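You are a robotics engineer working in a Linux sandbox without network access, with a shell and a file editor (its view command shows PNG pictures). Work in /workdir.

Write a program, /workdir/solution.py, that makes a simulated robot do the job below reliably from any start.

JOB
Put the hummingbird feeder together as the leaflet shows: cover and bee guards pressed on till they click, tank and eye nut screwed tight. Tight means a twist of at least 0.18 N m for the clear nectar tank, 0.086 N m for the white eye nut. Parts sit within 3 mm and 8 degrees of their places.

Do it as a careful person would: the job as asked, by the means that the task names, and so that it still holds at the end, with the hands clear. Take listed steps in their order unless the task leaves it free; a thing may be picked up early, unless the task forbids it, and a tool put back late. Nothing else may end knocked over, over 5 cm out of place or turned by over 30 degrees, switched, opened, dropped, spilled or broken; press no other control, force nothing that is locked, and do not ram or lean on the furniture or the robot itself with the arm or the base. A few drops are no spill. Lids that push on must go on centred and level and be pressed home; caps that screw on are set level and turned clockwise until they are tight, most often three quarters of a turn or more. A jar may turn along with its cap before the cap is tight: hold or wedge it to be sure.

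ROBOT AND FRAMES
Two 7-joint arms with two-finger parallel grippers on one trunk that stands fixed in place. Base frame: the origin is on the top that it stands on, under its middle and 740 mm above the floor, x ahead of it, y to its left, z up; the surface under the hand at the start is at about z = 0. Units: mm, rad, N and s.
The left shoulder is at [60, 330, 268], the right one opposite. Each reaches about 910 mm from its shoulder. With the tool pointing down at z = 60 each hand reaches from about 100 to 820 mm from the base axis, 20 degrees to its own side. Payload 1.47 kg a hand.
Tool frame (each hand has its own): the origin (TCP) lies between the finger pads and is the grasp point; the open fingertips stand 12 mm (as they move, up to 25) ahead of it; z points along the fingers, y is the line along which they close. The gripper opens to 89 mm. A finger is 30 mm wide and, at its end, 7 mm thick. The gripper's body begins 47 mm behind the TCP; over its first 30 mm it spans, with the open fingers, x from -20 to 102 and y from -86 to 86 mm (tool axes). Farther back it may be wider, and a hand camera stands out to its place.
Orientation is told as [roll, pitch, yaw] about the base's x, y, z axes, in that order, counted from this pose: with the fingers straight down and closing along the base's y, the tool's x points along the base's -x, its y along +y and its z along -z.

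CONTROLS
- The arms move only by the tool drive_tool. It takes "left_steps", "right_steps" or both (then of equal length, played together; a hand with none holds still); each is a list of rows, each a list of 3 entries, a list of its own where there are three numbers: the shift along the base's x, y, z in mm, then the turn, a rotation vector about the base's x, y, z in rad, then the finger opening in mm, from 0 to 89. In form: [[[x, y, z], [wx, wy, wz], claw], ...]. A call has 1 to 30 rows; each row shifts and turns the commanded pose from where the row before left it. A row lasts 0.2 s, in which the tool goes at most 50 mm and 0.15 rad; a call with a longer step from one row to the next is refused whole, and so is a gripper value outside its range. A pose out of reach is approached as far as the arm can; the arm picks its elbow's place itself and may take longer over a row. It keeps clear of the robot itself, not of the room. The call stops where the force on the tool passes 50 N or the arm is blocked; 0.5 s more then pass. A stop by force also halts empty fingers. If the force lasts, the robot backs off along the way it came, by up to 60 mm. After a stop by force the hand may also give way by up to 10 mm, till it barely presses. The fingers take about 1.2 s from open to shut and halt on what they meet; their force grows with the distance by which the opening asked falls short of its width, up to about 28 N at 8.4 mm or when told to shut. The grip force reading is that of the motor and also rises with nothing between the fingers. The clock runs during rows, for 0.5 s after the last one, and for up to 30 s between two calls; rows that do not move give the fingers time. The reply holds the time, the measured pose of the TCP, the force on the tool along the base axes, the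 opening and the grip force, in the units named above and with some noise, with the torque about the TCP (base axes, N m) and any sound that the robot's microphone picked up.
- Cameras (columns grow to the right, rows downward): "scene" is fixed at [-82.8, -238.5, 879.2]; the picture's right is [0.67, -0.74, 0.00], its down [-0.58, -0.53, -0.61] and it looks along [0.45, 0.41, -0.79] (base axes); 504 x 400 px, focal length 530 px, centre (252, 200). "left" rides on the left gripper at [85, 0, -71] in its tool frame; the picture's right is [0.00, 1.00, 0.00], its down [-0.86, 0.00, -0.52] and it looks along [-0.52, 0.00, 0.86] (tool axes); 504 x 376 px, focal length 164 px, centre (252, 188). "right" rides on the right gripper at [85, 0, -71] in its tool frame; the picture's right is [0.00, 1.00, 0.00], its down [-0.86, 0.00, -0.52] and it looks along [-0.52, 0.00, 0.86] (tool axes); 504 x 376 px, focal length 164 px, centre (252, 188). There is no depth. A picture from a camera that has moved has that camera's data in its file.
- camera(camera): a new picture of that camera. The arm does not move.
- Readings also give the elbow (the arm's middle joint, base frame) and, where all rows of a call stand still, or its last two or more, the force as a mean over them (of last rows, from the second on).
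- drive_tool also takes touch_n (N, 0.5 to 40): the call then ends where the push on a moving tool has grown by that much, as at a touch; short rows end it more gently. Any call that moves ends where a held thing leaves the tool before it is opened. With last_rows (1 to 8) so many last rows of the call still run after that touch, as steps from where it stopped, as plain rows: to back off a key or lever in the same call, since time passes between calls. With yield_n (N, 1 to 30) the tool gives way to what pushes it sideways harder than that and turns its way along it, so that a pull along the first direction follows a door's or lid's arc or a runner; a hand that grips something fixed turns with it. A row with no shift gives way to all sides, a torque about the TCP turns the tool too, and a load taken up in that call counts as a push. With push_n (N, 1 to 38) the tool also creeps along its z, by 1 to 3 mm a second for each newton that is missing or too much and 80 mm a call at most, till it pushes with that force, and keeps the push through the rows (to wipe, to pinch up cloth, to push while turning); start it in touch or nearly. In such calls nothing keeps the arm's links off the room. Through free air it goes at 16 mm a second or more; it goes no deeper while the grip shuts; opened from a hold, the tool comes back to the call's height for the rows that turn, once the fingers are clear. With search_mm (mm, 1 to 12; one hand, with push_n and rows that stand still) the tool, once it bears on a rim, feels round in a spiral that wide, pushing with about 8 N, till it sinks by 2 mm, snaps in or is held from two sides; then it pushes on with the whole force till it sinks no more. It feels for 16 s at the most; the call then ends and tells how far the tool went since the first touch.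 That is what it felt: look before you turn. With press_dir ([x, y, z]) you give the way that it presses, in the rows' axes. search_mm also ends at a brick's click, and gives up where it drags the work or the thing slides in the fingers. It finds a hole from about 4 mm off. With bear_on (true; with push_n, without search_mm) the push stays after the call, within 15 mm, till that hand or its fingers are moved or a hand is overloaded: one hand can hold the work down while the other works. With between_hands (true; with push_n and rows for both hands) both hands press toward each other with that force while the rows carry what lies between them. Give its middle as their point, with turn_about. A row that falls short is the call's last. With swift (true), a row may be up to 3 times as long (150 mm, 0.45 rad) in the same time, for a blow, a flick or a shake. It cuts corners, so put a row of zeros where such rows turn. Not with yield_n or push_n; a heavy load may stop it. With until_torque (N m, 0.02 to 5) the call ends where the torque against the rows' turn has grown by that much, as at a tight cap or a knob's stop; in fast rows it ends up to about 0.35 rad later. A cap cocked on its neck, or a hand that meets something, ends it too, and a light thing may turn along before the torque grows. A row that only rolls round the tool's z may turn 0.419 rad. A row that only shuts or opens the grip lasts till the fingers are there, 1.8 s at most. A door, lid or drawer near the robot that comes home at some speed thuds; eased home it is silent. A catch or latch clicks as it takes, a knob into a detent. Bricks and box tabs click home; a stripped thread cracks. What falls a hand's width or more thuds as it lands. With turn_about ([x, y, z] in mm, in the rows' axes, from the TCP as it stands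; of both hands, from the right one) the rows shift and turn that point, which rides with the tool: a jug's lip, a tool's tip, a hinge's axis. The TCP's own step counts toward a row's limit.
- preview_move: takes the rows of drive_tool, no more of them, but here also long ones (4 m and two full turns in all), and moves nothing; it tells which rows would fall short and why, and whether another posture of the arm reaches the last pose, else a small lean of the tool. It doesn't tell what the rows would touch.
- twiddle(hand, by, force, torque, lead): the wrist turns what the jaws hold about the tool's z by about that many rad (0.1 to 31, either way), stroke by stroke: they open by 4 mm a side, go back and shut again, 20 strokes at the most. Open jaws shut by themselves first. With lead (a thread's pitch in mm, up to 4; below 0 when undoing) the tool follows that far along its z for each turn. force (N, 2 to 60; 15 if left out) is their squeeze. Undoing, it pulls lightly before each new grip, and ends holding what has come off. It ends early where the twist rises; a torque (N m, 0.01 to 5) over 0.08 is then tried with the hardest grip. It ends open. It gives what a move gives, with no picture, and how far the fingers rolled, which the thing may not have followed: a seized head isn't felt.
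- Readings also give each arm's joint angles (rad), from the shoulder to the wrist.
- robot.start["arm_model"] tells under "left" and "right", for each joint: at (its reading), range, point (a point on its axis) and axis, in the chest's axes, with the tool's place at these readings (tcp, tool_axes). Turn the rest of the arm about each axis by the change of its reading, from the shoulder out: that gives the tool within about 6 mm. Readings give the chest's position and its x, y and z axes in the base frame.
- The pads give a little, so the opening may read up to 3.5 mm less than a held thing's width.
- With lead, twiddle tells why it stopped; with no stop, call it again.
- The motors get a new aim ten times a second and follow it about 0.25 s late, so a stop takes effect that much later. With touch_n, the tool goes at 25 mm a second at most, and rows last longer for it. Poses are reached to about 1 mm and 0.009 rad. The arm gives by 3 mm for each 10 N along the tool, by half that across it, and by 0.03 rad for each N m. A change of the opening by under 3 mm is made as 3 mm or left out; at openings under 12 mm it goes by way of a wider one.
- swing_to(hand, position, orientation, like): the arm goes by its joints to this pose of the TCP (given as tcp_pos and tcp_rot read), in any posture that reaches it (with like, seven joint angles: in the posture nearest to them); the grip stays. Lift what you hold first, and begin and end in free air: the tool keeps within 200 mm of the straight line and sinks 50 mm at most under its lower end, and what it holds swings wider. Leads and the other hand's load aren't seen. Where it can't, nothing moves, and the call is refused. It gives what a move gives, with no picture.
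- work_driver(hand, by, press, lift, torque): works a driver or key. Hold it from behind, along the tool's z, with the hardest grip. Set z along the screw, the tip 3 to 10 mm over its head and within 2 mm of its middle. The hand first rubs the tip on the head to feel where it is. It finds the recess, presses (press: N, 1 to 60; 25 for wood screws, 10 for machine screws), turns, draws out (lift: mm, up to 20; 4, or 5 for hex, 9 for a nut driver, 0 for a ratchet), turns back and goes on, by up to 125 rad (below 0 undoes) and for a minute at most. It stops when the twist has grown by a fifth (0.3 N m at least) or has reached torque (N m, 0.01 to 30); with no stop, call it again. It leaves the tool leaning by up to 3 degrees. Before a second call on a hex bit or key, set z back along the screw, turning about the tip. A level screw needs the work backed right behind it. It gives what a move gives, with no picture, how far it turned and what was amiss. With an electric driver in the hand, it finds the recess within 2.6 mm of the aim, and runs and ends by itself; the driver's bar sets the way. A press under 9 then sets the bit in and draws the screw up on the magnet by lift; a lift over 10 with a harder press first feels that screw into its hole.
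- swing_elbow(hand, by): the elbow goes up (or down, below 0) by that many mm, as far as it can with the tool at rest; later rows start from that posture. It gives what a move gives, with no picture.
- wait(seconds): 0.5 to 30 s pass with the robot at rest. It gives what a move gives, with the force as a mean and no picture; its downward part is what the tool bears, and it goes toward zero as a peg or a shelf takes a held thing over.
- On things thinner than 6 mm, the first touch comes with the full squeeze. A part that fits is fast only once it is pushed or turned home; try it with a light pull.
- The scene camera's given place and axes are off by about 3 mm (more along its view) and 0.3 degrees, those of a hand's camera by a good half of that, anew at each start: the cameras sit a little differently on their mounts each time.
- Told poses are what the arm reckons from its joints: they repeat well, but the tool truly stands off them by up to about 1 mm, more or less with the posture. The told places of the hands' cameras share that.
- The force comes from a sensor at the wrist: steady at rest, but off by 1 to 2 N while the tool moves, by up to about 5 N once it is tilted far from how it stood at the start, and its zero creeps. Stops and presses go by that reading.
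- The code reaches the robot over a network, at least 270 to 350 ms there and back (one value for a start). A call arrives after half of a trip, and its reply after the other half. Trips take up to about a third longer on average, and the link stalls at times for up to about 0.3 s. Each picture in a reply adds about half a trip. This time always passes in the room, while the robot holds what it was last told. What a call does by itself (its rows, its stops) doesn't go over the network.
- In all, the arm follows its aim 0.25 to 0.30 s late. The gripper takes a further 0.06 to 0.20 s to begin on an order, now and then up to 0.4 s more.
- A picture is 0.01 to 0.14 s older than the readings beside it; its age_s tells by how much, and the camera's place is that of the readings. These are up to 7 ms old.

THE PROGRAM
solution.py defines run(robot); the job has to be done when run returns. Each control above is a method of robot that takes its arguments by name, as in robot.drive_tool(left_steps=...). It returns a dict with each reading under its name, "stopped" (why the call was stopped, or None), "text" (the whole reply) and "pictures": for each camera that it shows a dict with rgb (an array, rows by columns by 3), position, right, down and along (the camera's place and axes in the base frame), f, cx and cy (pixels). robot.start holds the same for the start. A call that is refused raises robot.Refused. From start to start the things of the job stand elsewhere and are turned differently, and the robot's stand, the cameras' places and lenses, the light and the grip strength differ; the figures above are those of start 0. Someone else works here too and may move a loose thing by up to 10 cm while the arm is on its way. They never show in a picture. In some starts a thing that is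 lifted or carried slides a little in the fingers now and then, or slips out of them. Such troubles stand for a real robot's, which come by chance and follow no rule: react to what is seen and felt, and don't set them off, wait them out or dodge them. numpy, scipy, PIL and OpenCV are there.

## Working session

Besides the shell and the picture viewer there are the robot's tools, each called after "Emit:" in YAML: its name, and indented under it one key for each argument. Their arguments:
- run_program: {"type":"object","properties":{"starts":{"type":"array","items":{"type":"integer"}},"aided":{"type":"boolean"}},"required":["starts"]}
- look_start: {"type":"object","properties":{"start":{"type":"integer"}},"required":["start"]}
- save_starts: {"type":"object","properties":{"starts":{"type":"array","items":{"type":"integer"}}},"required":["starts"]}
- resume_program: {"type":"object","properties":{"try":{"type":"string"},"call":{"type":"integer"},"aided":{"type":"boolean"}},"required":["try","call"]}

Start 0 reads:
clock: 0.0
left_tcp_pos: [377.9, 376.9, 307.7]
left_tcp_rot: [0.0, 0.0, 0.0]
left_contact_force: [0.0, 0.0, 0.0]
left_ft_torque: [0.0, 0.0, 0.0]
left_opening: 89.0
left_finger_force: 0.0
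left_joint angles: [-0.93, -0.675, 0.574, 2.293, 0.349, 1.449, 2.634]
left_elbow: [-6.0, 193.8, 524.1]
right_tcp_pos: [462.6, -18.8, 332.6]
right_tcp_rot: [0.0, 0.002, 0.0]
right_contact_force: [0.0, 0.0, 0.0]
right_ft_torque: [0.0, 0.0, 0.0]
right_opening: 89.0
right_finger_force: 0.1
right_joint angles: [0.438, 0.108, 0.236, 1.616, -0.024, 1.422, -2.464]
right_elbow: [129.0, -284.1, 554.1]
chest position: [-0.2, -0.1, 268.0]
chest axes: [[1.0, 0.0, 0.0], [0.0, 1.0, 0.0], [0.0, 0.0, 1.0]]
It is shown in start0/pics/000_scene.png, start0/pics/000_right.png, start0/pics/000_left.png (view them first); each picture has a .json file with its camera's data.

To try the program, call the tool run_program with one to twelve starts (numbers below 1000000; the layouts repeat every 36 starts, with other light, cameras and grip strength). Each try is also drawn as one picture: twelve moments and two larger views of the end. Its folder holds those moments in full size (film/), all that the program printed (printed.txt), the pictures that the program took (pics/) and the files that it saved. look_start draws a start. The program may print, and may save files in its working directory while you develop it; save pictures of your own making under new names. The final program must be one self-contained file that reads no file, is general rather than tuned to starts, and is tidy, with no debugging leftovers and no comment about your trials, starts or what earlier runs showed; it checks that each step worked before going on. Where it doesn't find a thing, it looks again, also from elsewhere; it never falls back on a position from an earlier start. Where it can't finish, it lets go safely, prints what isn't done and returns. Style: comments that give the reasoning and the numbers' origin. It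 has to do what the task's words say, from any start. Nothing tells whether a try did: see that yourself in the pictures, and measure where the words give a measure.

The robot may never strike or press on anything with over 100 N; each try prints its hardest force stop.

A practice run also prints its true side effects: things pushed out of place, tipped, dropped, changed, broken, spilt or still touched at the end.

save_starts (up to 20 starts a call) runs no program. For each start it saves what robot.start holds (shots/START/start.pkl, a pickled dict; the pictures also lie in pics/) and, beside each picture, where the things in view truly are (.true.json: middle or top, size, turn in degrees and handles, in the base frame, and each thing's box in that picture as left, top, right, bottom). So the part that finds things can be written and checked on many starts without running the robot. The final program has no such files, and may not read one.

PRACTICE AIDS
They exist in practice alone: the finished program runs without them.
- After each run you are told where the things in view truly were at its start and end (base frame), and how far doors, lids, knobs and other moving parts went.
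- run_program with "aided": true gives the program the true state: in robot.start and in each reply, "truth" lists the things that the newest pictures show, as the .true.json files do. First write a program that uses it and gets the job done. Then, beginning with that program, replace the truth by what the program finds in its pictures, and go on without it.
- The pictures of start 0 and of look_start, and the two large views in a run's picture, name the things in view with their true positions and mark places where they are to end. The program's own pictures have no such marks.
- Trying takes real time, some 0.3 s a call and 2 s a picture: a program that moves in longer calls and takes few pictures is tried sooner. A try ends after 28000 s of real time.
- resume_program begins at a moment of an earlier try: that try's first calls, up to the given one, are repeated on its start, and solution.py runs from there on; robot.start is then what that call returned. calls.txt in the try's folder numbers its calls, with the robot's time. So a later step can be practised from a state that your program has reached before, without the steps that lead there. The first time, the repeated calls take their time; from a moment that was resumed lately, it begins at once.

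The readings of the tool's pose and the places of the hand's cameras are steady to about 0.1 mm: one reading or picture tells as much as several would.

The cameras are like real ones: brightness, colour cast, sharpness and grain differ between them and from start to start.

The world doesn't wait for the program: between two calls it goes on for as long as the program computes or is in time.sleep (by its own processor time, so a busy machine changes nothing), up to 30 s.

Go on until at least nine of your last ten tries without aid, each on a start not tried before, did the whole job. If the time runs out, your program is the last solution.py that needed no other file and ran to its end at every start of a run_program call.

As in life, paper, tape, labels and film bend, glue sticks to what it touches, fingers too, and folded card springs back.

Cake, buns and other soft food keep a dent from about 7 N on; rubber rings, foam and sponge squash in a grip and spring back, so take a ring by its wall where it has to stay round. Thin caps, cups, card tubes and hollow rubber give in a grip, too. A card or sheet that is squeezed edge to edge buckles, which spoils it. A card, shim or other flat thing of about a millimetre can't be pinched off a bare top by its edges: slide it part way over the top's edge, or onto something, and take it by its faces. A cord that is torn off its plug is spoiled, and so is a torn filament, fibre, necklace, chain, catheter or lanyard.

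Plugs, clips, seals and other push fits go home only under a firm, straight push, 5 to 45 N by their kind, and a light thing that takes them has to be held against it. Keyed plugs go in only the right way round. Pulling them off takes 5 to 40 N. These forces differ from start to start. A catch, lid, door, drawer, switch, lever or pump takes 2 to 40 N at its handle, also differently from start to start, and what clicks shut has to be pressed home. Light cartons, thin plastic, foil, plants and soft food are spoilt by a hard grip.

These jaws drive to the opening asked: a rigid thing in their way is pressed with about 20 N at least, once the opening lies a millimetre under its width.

```bash
cd /workdir; ls -laR . | head -50; cat start0/pics/*.json; nproc; free -g; python3 -V
```

```text
.:
total 16
drwxr-xr-x  4 agent agent 4096 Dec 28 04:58 .
drwxr-xr-x 22 root  root  4096 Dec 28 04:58 ..
drwxr-xr-x  2 agent agent 4096 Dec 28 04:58 pics
drwxr-xr-x  3 agent agent 4096 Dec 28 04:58 start0

./pics:
total 8
drwxr-xr-x 2 agent agent 4096 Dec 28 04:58 .
drwxr-xr-x 4 agent agent 4096 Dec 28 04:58 ..

./start0:
total 12
drwxr-xr-x 3 agent agent 4096 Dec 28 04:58 .
drwxr-xr-x 4 agent agent 4096 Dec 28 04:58 ..
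drwxr-xr-x 2 agent agent 4096 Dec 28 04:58 pics

./start0/pics:
total 880
drwxr-xr-x 2 agent agent   4096 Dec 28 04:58 .
drwxr-xr-x 3 agent agent   4096 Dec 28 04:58 ..
-rw-r--r-- 1 agent agent    190 Jan  1  1970 000_left.json
-rw-r--r-- 1 agent agent 260111 Jan  1  1970 000_left.png
-rw-r--r-- 1 agent agent    194 Jan  1  1970 000_right.json
-rw-r--r-- 1 agent agent 271105 Jan  1  1970 000_right.png
-rw-r--r-- 1 agent agent    195 Jan  1  1970 000_scene.json
-rw-r--r-- 1 agent agent 340868 Jan  1  1970 000_scene.png
{"position": [293.0, 376.8, 378.3], "right": [0.0008, 1.0, 0.0], "down": [0.8565, -0.0007, 0.5161], "along": [0.5161, -0.0003, -0.8565], "f": 164.2, "cx": 252.0, "cy": 188.0, "age_s": 0.041}{"position": [377.0, -18.6, 403.5], "right": [-0.0001, 1.0, -0.0005], "down": [0.8569, 0.0004, 0.5154], "along": [0.5154, -0.0004, -0.8569], "f": 164.2, "cx": 252.0, "cy": 188.0, "age_s": 0.052}{"position": [-82.8, -238.5, 879.2], "right": [0.6738, -0.7389, 0.0], "down": [-0.5833, -0.532, -0.6138], "along": [0.4535, 0.4136, -0.7895], "f": 530.3, "cx": 252.0, "cy": 200.0, "age_s": 0.085}2
               total        used        free      shared  buff/cache   available
Mem:               3           0           3           0           0           3
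Swap:              0           0           0
Python 3.13.15
```

View /workdir/start0/pics/000_scene.png

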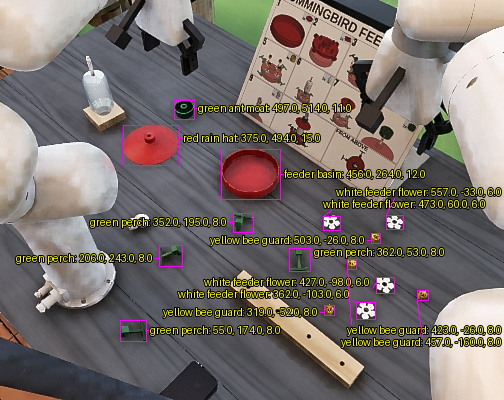

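View /workdir/start0/pics/000_right.png

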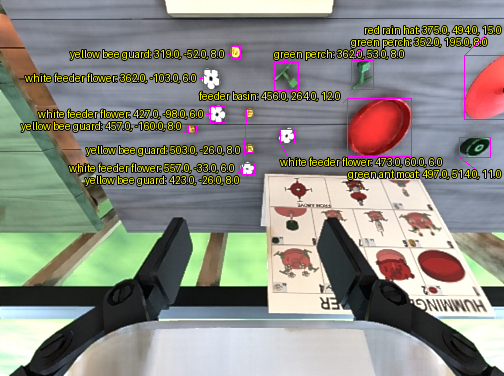

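View /workdir/start0/pics/000_left.png

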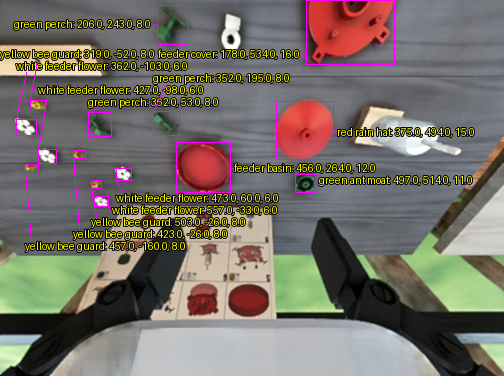

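Emit:
save_starts:
  starts: [0,1,2,3,4,5,6,7,8,9,10,11,12,13,14,15,16,17,18,19]

```text
shots/0: start.pkl, pics/000_scene.true.json, pics/000_right.true.json, pics/000_left.true.json
shots/1: start.pkl, pics/000_scene.true.json, pics/000_right.true.json, pics/000_left.true.json
shots/2: start.pkl, pics/000_scene.true.json, pics/000_right.true.json, pics/000_left.true.json
shots/3: start.pkl, pics/000_scene.true.json, pics/000_right.true.json, pics/000_left.true.json
shots/4: start.pkl, pics/000_scene.true.json, pics/000_right.true.json, pics/000_left.true.json
shots/5: start.pkl, pics/000_scene.true.json, pics/000_right.true.json, pics/000_left.true.json
shots/6: start.pkl, pics/000_scene.true.json, pics/000_right.true.json, pics/000_left.true.json
shots/7: start.pkl, pics/000_scene.true.json, pics/000_right.true.json, pics/000_left.true.json
shots/8: start.pkl, pics/000_scene.true.json, pics/000_right.true.json, pics/000_left.true.json
shots/9: start.pkl, pics/000_scene.true.json, pics/000_right.true.json, pics/000_left.true.json
shots/10: start.pkl, pics/000_scene.true.json, pics/000_right.true.json, pics/000_left.true.json
shots/11: start.pkl, pics/000_scene.true.json, pics/000_right.true.json, pics/000_left.true.json
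shots/12: start.pkl, pics/000_scene.true.json, pics/000_right.true.json, pics/000_left.true.json
shots/13: start.pkl, pics/000_scene.true.json, pics/000_right.true.json, pics/000_left.true.json
shots/14: start.pkl, pics/000_scene.true.json, pics/000_right.true.json, pics/000_left.true.json
shots/15: start.pkl, pics/000_scene.true.json, pics/000_right.true.json, pics/000_left.true.json
shots/16: start.pkl, pics/000_scene.true.json, pics/000_right.true.json, pics/000_left.true.json
shots/17: start.pkl, pics/000_scene.true.json, pics/000_right.true.json, pics/000_left.true.json
shots/18: start.pkl, pics/000_scene.true.json, pics/000_right.true.json, pics/000_left.true.json
shots/19: start.pkl, pics/000_scene.true.json, pics/000_right.true.json, pics/000_left.true.json
```

Emit:
look_start:
  start: 1

```text
clock: 0.0
left_tcp_pos: [386.2, 65.4, 343.0]
left_tcp_rot: [0.0, 0.0, 0.002]
left_contact_force: [0.0, 0.0, 0.0]
left_ft_torque: [0.0, 0.0, 0.0]
left_opening: 88.7
left_finger_force: 0.1
left_joint angles: [0.808, -0.201, -0.112, 1.923, -0.023, 1.417, -2.44]
left_elbow: [59.0, 338.9, 566.1]
right_tcp_pos: [358.0, -292.5, 331.1]
right_tcp_rot: [0.002, 0.0, 0.002]
right_contact_force: [0.0, 0.0, 0.0]
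right_ft_torque: [0.0, 0.0, 0.0]
right_opening: 88.7
right_finger_force: 0.0
right_joint angles: [1.216, -0.897, -0.675, 2.253, -0.511, 1.649, -2.435]
right_elbow: [20.0, -531.8, 483.0]
chest position: [0.0, 0.2, 268.0]
chest axes: [[1.0, 0.0004, 0.0], [-0.0004, 1.0, 0.0], [0.0, 0.0, 1.0]]
pictures: runs/002_start1/pics/000_scene.png, runs/002_start1/pics/000_right.png, runs/002_start1/pics/000_left.png
```

```bash
cd /workdir; ls -R shots/0; for c in scene right left; do echo; echo $c; python3 -c "
import json
d=json.load(open('shots/0/pics/000_$c.true.json'))
if isinstance(d,dict): 
  print(d.keys())
for t in (d if isinstance(d,list) else d.get('things',d)): print(t)
"; done; python3 -c "
import pickle
d=pickle.load(open('shots/0/start.pkl','rb'))
for k,v in d.items():
  if k!='pictures': print(k,':',v)
print({k:{a:(b if a!='rgb' else b.shape) for a,b in v.items()} for k,v in d['pictures'].items()})
"; pip list 2>/dev/null
```

```text
shots/0:
pics
start.pkl

shots/0/pics:
000_left.json
000_left.png
000_left.true.json
000_right.json
000_right.png
000_right.true.json
000_scene.json
000_scene.png
000_scene.true.json

scene
dict_keys(['time_s', 'things'])
{'name': 'feeder basin', 'centre': [456.0, 264.0, 12.0], 'size': [124.0, 124.0, 24.0], 'yaw': -98.0, 'tilt': 0, 'foot_top_z': [0.0, 24.0], 'box': [221, 149, 280, 199]}
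{'name': 'green perch', 'centre': [55.0, 174.0, 8.0], 'size': [42.0, 40.0, 26.0], 'yaw': -32.0, 'tilt': 21, 'foot_top_z': [-12.0, 27.0], 'box': [120, 320, 146, 341]}
{'name': 'white feeder flower', 'centre': [473.0, 60.0, 6.0], 'size': [32.0, 33.0, 11.0], 'yaw': 11.0, 'tilt': 0, 'foot_top_z': [0.0, 11.0], 'box': [323, 216, 340, 230]}
{'name': 'green perch', 'centre': [206.0, 243.0, 8.0], 'size': [42.0, 40.0, 26.0], 'yaw': 144.0, 'tilt': 21, 'foot_top_z': [-12.0, 27.0], 'box': [159, 245, 182, 266]}
{'name': 'white feeder flower', 'centre': [557.0, -33.0, 6.0], 'size': [32.0, 33.0, 11.0], 'yaw': 31.0, 'tilt': 0, 'foot_top_z': [0.0, 11.0], 'box': [386, 215, 403, 229]}
{'name': 'green perch', 'centre': [362.0, 53.0, 8.0], 'size': [42.0, 40.0, 26.0], 'yaw': -136.0, 'tilt': 21, 'foot_top_z': [-12.0, 27.0], 'box': [289, 248, 310, 271]}
{'name': 'white feeder flower', 'centre': [427.0, -98.0, 6.0], 'size': [32.0, 33.0, 11.0], 'yaw': 12.0, 'tilt': 0, 'foot_top_z': [0.0, 11.0], 'box': [376, 277, 394, 293]}
{'name': 'green perch', 'centre': [352.0, 195.0, 8.0], 'size': [42.0, 40.0, 26.0], 'yaw': 27.0, 'tilt': 21, 'foot_top_z': [-12.0, 27.0], 'box': [233, 213, 253, 232]}
{'name': 'white feeder flower', 'centre': [362.0, -103.0, 6.0], 'size': [32.0, 33.0, 11.0], 'yaw': -8.0, 'tilt': 0, 'foot_top_z': [0.0, 11.0], 'box': [356, 302, 375, 319]}
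{'name': 'red rain hat', 'centre': [375.0, 494.0, 15.0], 'size': [124.0, 124.0, 30.0], 'yaw': -174.0, 'tilt': 0, 'foot_top_z': [0.0, 30.0], 'box': [123, 125, 179, 165]}
{'name': 'green ant moat', 'centre': [497.0, 514.0, 11.0], 'size': [46.0, 44.0, 22.0], 'yaw': 164.0, 'tilt': 0, 'foot_top_z': [0.0, 22.0], 'box': [174, 100, 194, 119]}
{'name': 'feeder cover', 'centre': [178.0, 534.0, 16.0], 'size': [166.0, 166.0, 31.0], 'yaw': 60.0, 'tilt': 0, 'foot_top_z': [0.0, 31.0]}
{'name': 'yellow bee guard', 'centre': [503.0, -26.0, 8.0], 'size': [16.0, 16.0, 16.0], 'yaw': -118.0, 'tilt': 0, 'foot_top_z': [0.0, 16.0], 'box': [371, 233, 380, 243]}
{'name': 'yellow bee guard', 'centre': [423.0, -26.0, 8.0], 'size': [16.0, 16.0, 16.0], 'yaw': 19.0, 'tilt': 0, 'foot_top_z': [0.0, 16.0], 'box': [347, 259, 356, 269]}
{'name': 'yellow bee guard', 'centre': [319.0, -52.0, 8.0], 'size': [16.0, 16.0, 16.0], 'yaw': 162.0, 'tilt': 0, 'foot_top_z': [0.0, 16.0], 'box': [324, 305, 334, 315]}
{'name': 'yellow bee guard', 'centre': [457.0, -160.0, 8.0], 'size': [16.0, 16.0, 16.0], 'yaw': 108.0, 'tilt': 0, 'foot_top_z': [0.0, 16.0], 'box': [417, 290, 428, 300]}

right
dict_keys(['time_s', 'things'])
{'name': 'feeder basin', 'centre': [456.0, 264.0, 12.0], 'size': [124.0, 124.0, 24.0], 'yaw': -98.0, 'tilt': 0, 'foot_top_z': [0.0, 24.0], 'box': [347, 98, 411, 156]}
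{'name': 'green perch', 'centre': [55.0, 174.0, 8.0], 'size': [42.0, 40.0, 26.0], 'yaw': -32.0, 'tilt': 21, 'foot_top_z': [-12.0, 27.0]}
{'name': 'white feeder flower', 'centre': [473.0, 60.0, 6.0], 'size': [32.0, 33.0, 11.0], 'yaw': 11.0, 'tilt': 0, 'foot_top_z': [0.0, 11.0], 'box': [280, 129, 294, 143]}
{'name': 'green perch', 'centre': [206.0, 243.0, 8.0], 'size': [42.0, 40.0, 26.0], 'yaw': 144.0, 'tilt': 21, 'foot_top_z': [-12.0, 27.0]}
{'name': 'white feeder flower', 'centre': [557.0, -33.0, 6.0], 'size': [32.0, 33.0, 11.0], 'yaw': 31.0, 'tilt': 0, 'foot_top_z': [0.0, 11.0], 'box': [241, 163, 254, 174]}
{'name': 'green perch', 'centre': [362.0, 53.0, 8.0], 'size': [42.0, 40.0, 26.0], 'yaw': -136.0, 'tilt': 21, 'foot_top_z': [-12.0, 27.0], 'box': [274, 62, 298, 90]}
{'name': 'white feeder flower', 'centre': [427.0, -98.0, 6.0], 'size': [32.0, 33.0, 11.0], 'yaw': 12.0, 'tilt': 0, 'foot_top_z': [0.0, 11.0], 'box': [210, 106, 225, 122]}
{'name': 'green perch', 'centre': [352.0, 195.0, 8.0], 'size': [42.0, 40.0, 26.0], 'yaw': 27.0, 'tilt': 21, 'foot_top_z': [-12.0, 27.0], 'box': [351, 60, 373, 89]}
{'name': 'white feeder flower', 'centre': [362.0, -103.0, 6.0], 'size': [32.0, 33.0, 11.0], 'yaw': -8.0, 'tilt': 0, 'foot_top_z': [0.0, 11.0], 'box': [203, 69, 219, 89]}
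{'name': 'red rain hat', 'centre': [375.0, 494.0, 15.0], 'size': [124.0, 124.0, 30.0], 'yaw': -174.0, 'tilt': 0, 'foot_top_z': [0.0, 30.0], 'box': [464, 55, 504, 119]}
{'name': 'green ant moat', 'centre': [497.0, 514.0, 11.0], 'size': [46.0, 44.0, 22.0], 'yaw': 164.0, 'tilt': 0, 'foot_top_z': [0.0, 22.0], 'box': [459, 137, 490, 157]}
{'name': 'feeder cover', 'centre': [178.0, 534.0, 16.0], 'size': [166.0, 166.0, 31.0], 'yaw': 60.0, 'tilt': 0, 'foot_top_z': [0.0, 31.0]}
{'name': 'yellow bee guard', 'centre': [503.0, -26.0, 8.0], 'size': [16.0, 16.0, 16.0], 'yaw': -118.0, 'tilt': 0, 'foot_top_z': [0.0, 16.0], 'box': [247, 145, 253, 152]}
{'name': 'yellow bee guard', 'centre': [423.0, -26.0, 8.0], 'size': [16.0, 16.0, 16.0], 'yaw': 19.0, 'tilt': 0, 'foot_top_z': [0.0, 16.0], 'box': [246, 109, 253, 117]}
{'name': 'yellow bee guard', 'centre': [319.0, -52.0, 8.0], 'size': [16.0, 16.0, 16.0], 'yaw': 162.0, 'tilt': 0, 'foot_top_z': [0.0, 16.0], 'box': [231, 46, 240, 58]}
{'name': 'yellow bee guard', 'centre': [457.0, -160.0, 8.0], 'size': [16.0, 16.0, 16.0], 'yaw': 108.0, 'tilt': 0, 'foot_top_z': [0.0, 16.0], 'box': [188, 125, 196, 133]}

left
dict_keys(['time_s', 'things'])
{'name': 'feeder basin', 'centre': [456.0, 264.0, 12.0], 'size': [124.0, 124.0, 24.0], 'yaw': -98.0, 'tilt': 0, 'foot_top_z': [0.0, 24.0], 'box': [176, 142, 230, 192]}
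{'name': 'green perch', 'centre': [55.0, 174.0, 8.0], 'size': [42.0, 40.0, 26.0], 'yaw': -32.0, 'tilt': 21, 'foot_top_z': [-12.0, 27.0]}
{'name': 'white feeder flower', 'centre': [473.0, 60.0, 6.0], 'size': [32.0, 33.0, 11.0], 'yaw': 11.0, 'tilt': 0, 'foot_top_z': [0.0, 11.0], 'box': [116, 168, 131, 180]}
{'name': 'green perch', 'centre': [206.0, 243.0, 8.0], 'size': [42.0, 40.0, 26.0], 'yaw': 144.0, 'tilt': 21, 'foot_top_z': [-12.0, 27.0], 'box': [157, 5, 187, 44]}
{'name': 'white feeder flower', 'centre': [557.0, -33.0, 6.0], 'size': [32.0, 33.0, 11.0], 'yaw': 31.0, 'tilt': 0, 'foot_top_z': [0.0, 11.0], 'box': [94, 196, 108, 206]}
{'name': 'green perch', 'centre': [362.0, 53.0, 8.0], 'size': [42.0, 40.0, 26.0], 'yaw': -136.0, 'tilt': 21, 'foot_top_z': [-12.0, 27.0], 'box': [88, 112, 111, 136]}
{'name': 'white feeder flower', 'centre': [427.0, -98.0, 6.0], 'size': [32.0, 33.0, 11.0], 'yaw': 12.0, 'tilt': 0, 'foot_top_z': [0.0, 11.0], 'box': [38, 149, 56, 163]}
{'name': 'green perch', 'centre': [352.0, 195.0, 8.0], 'size': [42.0, 40.0, 26.0], 'yaw': 27.0, 'tilt': 21, 'foot_top_z': [-12.0, 27.0], 'box': [153, 111, 179, 135]}
{'name': 'white feeder flower', 'centre': [362.0, -103.0, 6.0], 'size': [32.0, 33.0, 11.0], 'yaw': -8.0, 'tilt': 0, 'foot_top_z': [0.0, 11.0], 'box': [16, 119, 36, 135]}
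{'name': 'red rain hat', 'centre': [375.0, 494.0, 15.0], 'size': [124.0, 124.0, 30.0], 'yaw': -174.0, 'tilt': 0, 'foot_top_z': [0.0, 30.0], 'box': [276, 101, 333, 159]}
{'name': 'green ant moat', 'centre': [497.0, 514.0, 11.0], 'size': [46.0, 44.0, 22.0], 'yaw': 164.0, 'tilt': 0, 'foot_top_z': [0.0, 22.0], 'box': [295, 174, 315, 192]}
{'name': 'feeder cover', 'centre': [178.0, 534.0, 16.0], 'size': [166.0, 166.0, 31.0], 'yaw': 60.0, 'tilt': 0, 'foot_top_z': [0.0, 31.0], 'box': [306, 0, 394, 64]}
{'name': 'yellow bee guard', 'centre': [503.0, -26.0, 8.0], 'size': [16.0, 16.0, 16.0], 'yaw': -118.0, 'tilt': 0, 'foot_top_z': [0.0, 16.0], 'box': [91, 180, 101, 188]}
{'name': 'yellow bee guard', 'centre': [423.0, -26.0, 8.0], 'size': [16.0, 16.0, 16.0], 'yaw': 19.0, 'tilt': 0, 'foot_top_z': [0.0, 16.0], 'box': [73, 150, 85, 158]}
{'name': 'yellow bee guard', 'centre': [319.0, -52.0, 8.0], 'size': [16.0, 16.0, 16.0], 'yaw': 162.0, 'tilt': 0, 'foot_top_z': [0.0, 16.0], 'box': [30, 100, 45, 109]}
{'name': 'yellow bee guard', 'centre': [457.0, -160.0, 8.0], 'size': [16.0, 16.0, 16.0], 'yaw': 108.0, 'tilt': 0, 'foot_top_z': [0.0, 16.0], 'box': [25, 164, 38, 171]}
stopped : None
text : clock: 0.0
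left_tcp_pos: [377.9, 376.9, 307.7]
left_tcp_rot: [0.0, 0.0, 0.0]
left_contact_force: [0.0, 0.0, 0.0]
left_ft_torque: [0.0, 0.0, 0.0]
left_opening: 89.0
left_finger_force: 0.0
left_joint angles: [-0.93, -0.675, 0.574, 2.293, 0.349, 1.449, 2.634]
left_elbow: [-6.0, 193.8, 524.1]
right_tcp_pos: [462.6, -18.8, 332.6]
right_tcp_rot: [0.0, 0.002, 0.0]
right_contact_force: [0.0, 0.0, 0.0]
right_ft_torque: [0.0, 0.0, 0.0]
right_opening: 89.0
right_finger_force: 0.1
right_joint angles: [0.438, 0.108, 0.236, 1.616, -0.024, 1.422, -2.464]
right_elbow: [129.0, -284.1, 554.1]
chest position: [-0.2, -0.1, 268.0]
chest axes: [[1.0, 0.0, 0.0], [0.0, 1.0, 0.0], [0.0, 0.0, 1.0]]
clock : 0.0
left_tcp_pos : [377.9, 376.9, 307.7]
left_tcp_rot : [0.0, 0.0, 0.0]
left_contact_force : [0.0, 0.0, 0.0]
left_ft_torque : [0.0, 0.0, 0.0]
left_opening : 89.0
left_finger_force : 0.0
left_joint angles : [-0.93, -0.675, 0.574, 2.293, 0.349, 1.449, 2.634]
left_elbow : [-6.0, 193.8, 524.1]
right_tcp_pos : [462.6, -18.8, 332.6]
right_tcp_rot : [0.0, 0.002, 0.0]
right_contact_force : [0.0, 0.0, 0.0]
right_ft_torque : [0.0, 0.0, 0.0]
right_opening : 89.0
right_finger_force : 0.1
right_joint angles : [0.438, 0.108, 0.236, 1.616, -0.024, 1.422, -2.464]
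right_elbow : [129.0, -284.1, 554.1]
chest position : [-0.2, -0.1, 268.0]
chest axes : [[1.0, 0.0, 0.0], [0.0, 1.0, 0.0], [0.0, 0.0, 1.0]]
arm_model : {'left': {'at': [-0.92991, -0.67492, 0.57404, 2.29354, 0.34872, 1.44775, 2.63405], 'range': [[-3.05433, 3.05433], [-2.02458, 2.05949], [-3.05433, 3.05433], [-0.05236, 3.15905], [-3.05433, 3.05433], [-1.65806, 3.10669], [-3.05433, 3.05433]], 'point': [[60.0, 330.0, 0.0], [60.0, 330.0, 0.0], [-49.5, 183.2, 228.8], [-6.0, 193.8, 256.3], [311.8, 340.0, 286.5], [311.8, 340.0, 286.5], [378.2, 376.9, 189.5]], 'axis': [[0.0, 0.0, -1.0], [-0.8016, 0.5979, 0.0], [0.3736, 0.5009, -0.7807], [-0.4196, 0.8419, 0.3393], [-0.8675, -0.4819, 0.1229], [-0.4856, 0.8742, 0.0002], [0.0003, -0.0001, 1.0]], 'slides': [False, False, False, False, False, False, False], 'tcp': [378.1, 377.0, 39.7], 'tool_axes': [[-1.0, 0.0004, 0.0003], [0.0004, 1.0, 0.0001], [-0.0003, 0.0001, -1.0]]}, 'right': {'at': [0.43825, 0.10751, 0.23632, 1.61565, -0.02513, 1.42279, -2.4651], 'range': [[-3.05433, 3.05433], [-2.02458, 2.05949], [-3.05433, 3.05433], [-0.05236, 3.15905], [-3.05433, 3.05433], [-1.65806, 3.10669], [-3.05433, 3.05433]], 'point': [[60.0, -330.0, 0.0], [60.0, -330.0, 0.0], [88.5, -316.7, 291.3], [129.2, -284.0, 285.9], [403.4, -66.1, 311.5], [403.4, -66.1, 311.5], [462.5, -18.6, 214.4]], 'axis': [[0.0, 0.0, 1.0], [-0.4243, 0.9055, 0.0], [0.0971, 0.0455, 0.9942], [-0.6233, 0.7816, 0.0251], [0.7708, 0.6195, -0.1487], [-0.6264, 0.7795, 0.0002], [-0.0012, -0.0006, -1.0]], 'slides': [False, False, False, False, False, False, False], 'tcp': [462.3, -18.7, 64.7], 'tool_axes': [[-1.0, -0.0004, 0.0012], [-0.0004, 1.0, -0.0006], [-0.0012, -0.0006, -1.0]]}}
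{'scene': {'position': array([ -82.8, -238.5,  879.2]), 'right': array([ 0.6738, -0.7389,  0.    ]), 'down': array([-0.5833, -0.532 , -0.6138]), 'along': array([ 0.4535,  0.4136, -0.7895]), 'f': 530.3, 'cx': 252.0, 'cy': 200.0, 'age_s': 0.085, 'rgb': (400, 504, 3)}, 'right': {'position': array([377. , -18.6, 403.5]), 'right': array([-1.e-04,  1.e+00, -5.e-04]), 'down': array([8.569e-01, 4.000e-04, 5.154e-01]), 'along': array([ 5.154e-01, -4.000e-04, -8.569e-01]), 'f': 164.2, 'cx': 252.0, 'cy': 188.0, 'age_s': 0.052, 'rgb': (376, 504, 3)}, 'left': {'position': array([293. , 376.8, 378.3]), 'right': array([8.e-04, 1.e+00, 0.e+00]), 'down': array([ 8.565e-01, -7.000e-04,  5.161e-01]), 'along': array([ 5.161e-01, -3.000e-04, -8.565e-01]), 'f': 164.2, 'cx': 252.0, 'cy': 188.0, 'age_s': 0.041, 'rgb': (376, 504, 3)}}
```

View /workdir/runs/002_start1/pics/000_scene.png

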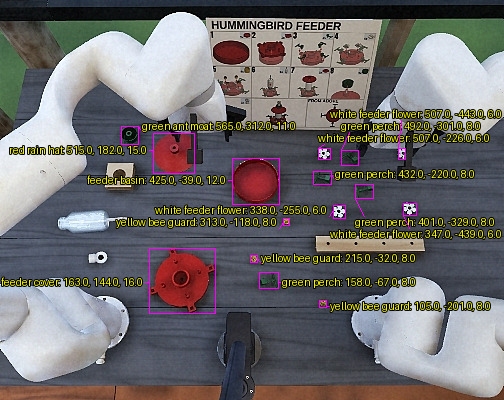

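Emit:
save_starts:
  starts: [20,21,22,23,24,25,26,27,28,29,30,31,32,33,34,35,36,37,38,39]

```text
shots/20: start.pkl, pics/000_scene.true.json, pics/000_right.true.json, pics/000_left.true.json
shots/21: start.pkl, pics/000_scene.true.json, pics/000_right.true.json, pics/000_left.true.json
shots/22: start.pkl, pics/000_scene.true.json, pics/000_right.true.json, pics/000_left.true.json
shots/23: start.pkl, pics/000_scene.true.json, pics/000_right.true.json, pics/000_left.true.json
shots/24: start.pkl, pics/000_scene.true.json, pics/000_right.true.json, pics/000_left.true.json
shots/25: start.pkl, pics/000_scene.true.json, pics/000_right.true.json, pics/000_left.true.json
shots/26: start.pkl, pics/000_scene.true.json, pics/000_right.true.json, pics/000_left.true.json
shots/27: start.pkl, pics/000_scene.true.json, pics/000_right.true.json, pics/000_left.true.json
shots/28: start.pkl, pics/000_scene.true.json, pics/000_right.true.json, pics/000_left.true.json
shots/29: start.pkl, pics/000_scene.true.json, pics/000_right.true.json, pics/000_left.true.json
shots/30: start.pkl, pics/000_scene.true.json, pics/000_right.true.json, pics/000_left.true.json
shots/31: start.pkl, pics/000_scene.true.json, pics/000_right.true.json, pics/000_left.true.json
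shots/32: start.pkl, pics/000_scene.true.json, pics/000_right.true.json, pics/000_left.true.json
shots/33: start.pkl, pics/000_scene.true.json, pics/000_right.true.json, pics/000_left.true.json
shots/34: start.pkl, pics/000_scene.true.json, pics/000_right.true.json, pics/000_left.true.json
shots/35: start.pkl, pics/000_scene.true.json, pics/000_right.true.json, pics/000_left.true.json
shots/36: start.pkl, pics/000_scene.true.json, pics/000_right.true.json, pics/000_left.true.json
shots/37: start.pkl, pics/000_scene.true.json, pics/000_right.true.json, pics/000_left.true.json
shots/38: start.pkl, pics/000_scene.true.json, pics/000_right.true.json, pics/000_left.true.json
shots/39: start.pkl, pics/000_scene.true.json, pics/000_right.true.json, pics/000_left.true.json
```

```bash
cd /workdir; mkdir -p v; cat > mont.py <<'E'
import sys
from PIL import Image, ImageDraw
def mont(paths,out,cols=3,scale=1.0,crop=None,labels=None):
    ims=[Image.open(p).convert('RGB') if isinstance(p,str) else p for p in paths]
    if crop: ims=[i.crop(crop) for i in ims]
    ims=[i.resize((int(i.width*scale),int(i.height*scale)),Image.BICUBIC) for i in ims]
    w=max(i.width for i in ims);h=max(i.height for i in ims)
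    M=Image.new('RGB',(w*cols,h*((len(ims)+cols-1)//cols)))
    for k,i in enumerate(ims):
        M.paste(i,((k%cols)*w,(k//cols)*h))
        t=labels[k] if labels else (paths[k][-32:] if isinstance(paths[k],str) else str(k))
        ImageDraw.Draw(M).text(((k%cols)*w+3,(k//cols)*h+2),t,fill=(255,255,0))
    M.save(out)
if __name__=='__main__':
    out,cols,scale=sys.argv[1],int(sys.argv[2]),float(sys.argv[3])
    mont(sys.argv[4:],out,cols,scale)
E
python3 mont.py v/a.png 3 1 $(for i in 0 1 2 3 4 5 6 7 8; do echo shots/$i/pics/000_scene.png; done)
python3 mont.py v/b.png 3 1 $(for i in 9 10 11 12 13 14 15 16 17; do echo shots/$i/pics/000_scene.png; done)
python3 -c "
import importlib
for m in 'numpy scipy PIL cv2 mujoco torch sklearn skimage numba matplotlib'.split():
  try: print(m, importlib.import_module(m).__version__)
  except Exception as e: print(m,'no')
"; which gcc g++ cc
```

```text
numpy 2.3.5
scipy 1.16.1
PIL 12.3.0
cv2 4.12.0
mujoco 3.10.0
torch no
sklearn no
skimage no
numba no
matplotlib nowhich: no gcc in (/usr/local/sbin:/usr/local/bin:/usr/sbin:/usr/bin:/sbin:/bin)
which: no g++ in (/usr/local/sbin:/usr/local/bin:/usr/sbin:/usr/bin:/sbin:/bin)
which: no cc in (/usr/local/sbin:/usr/local/bin:/usr/sbin:/usr/bin:/sbin:/bin)
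```

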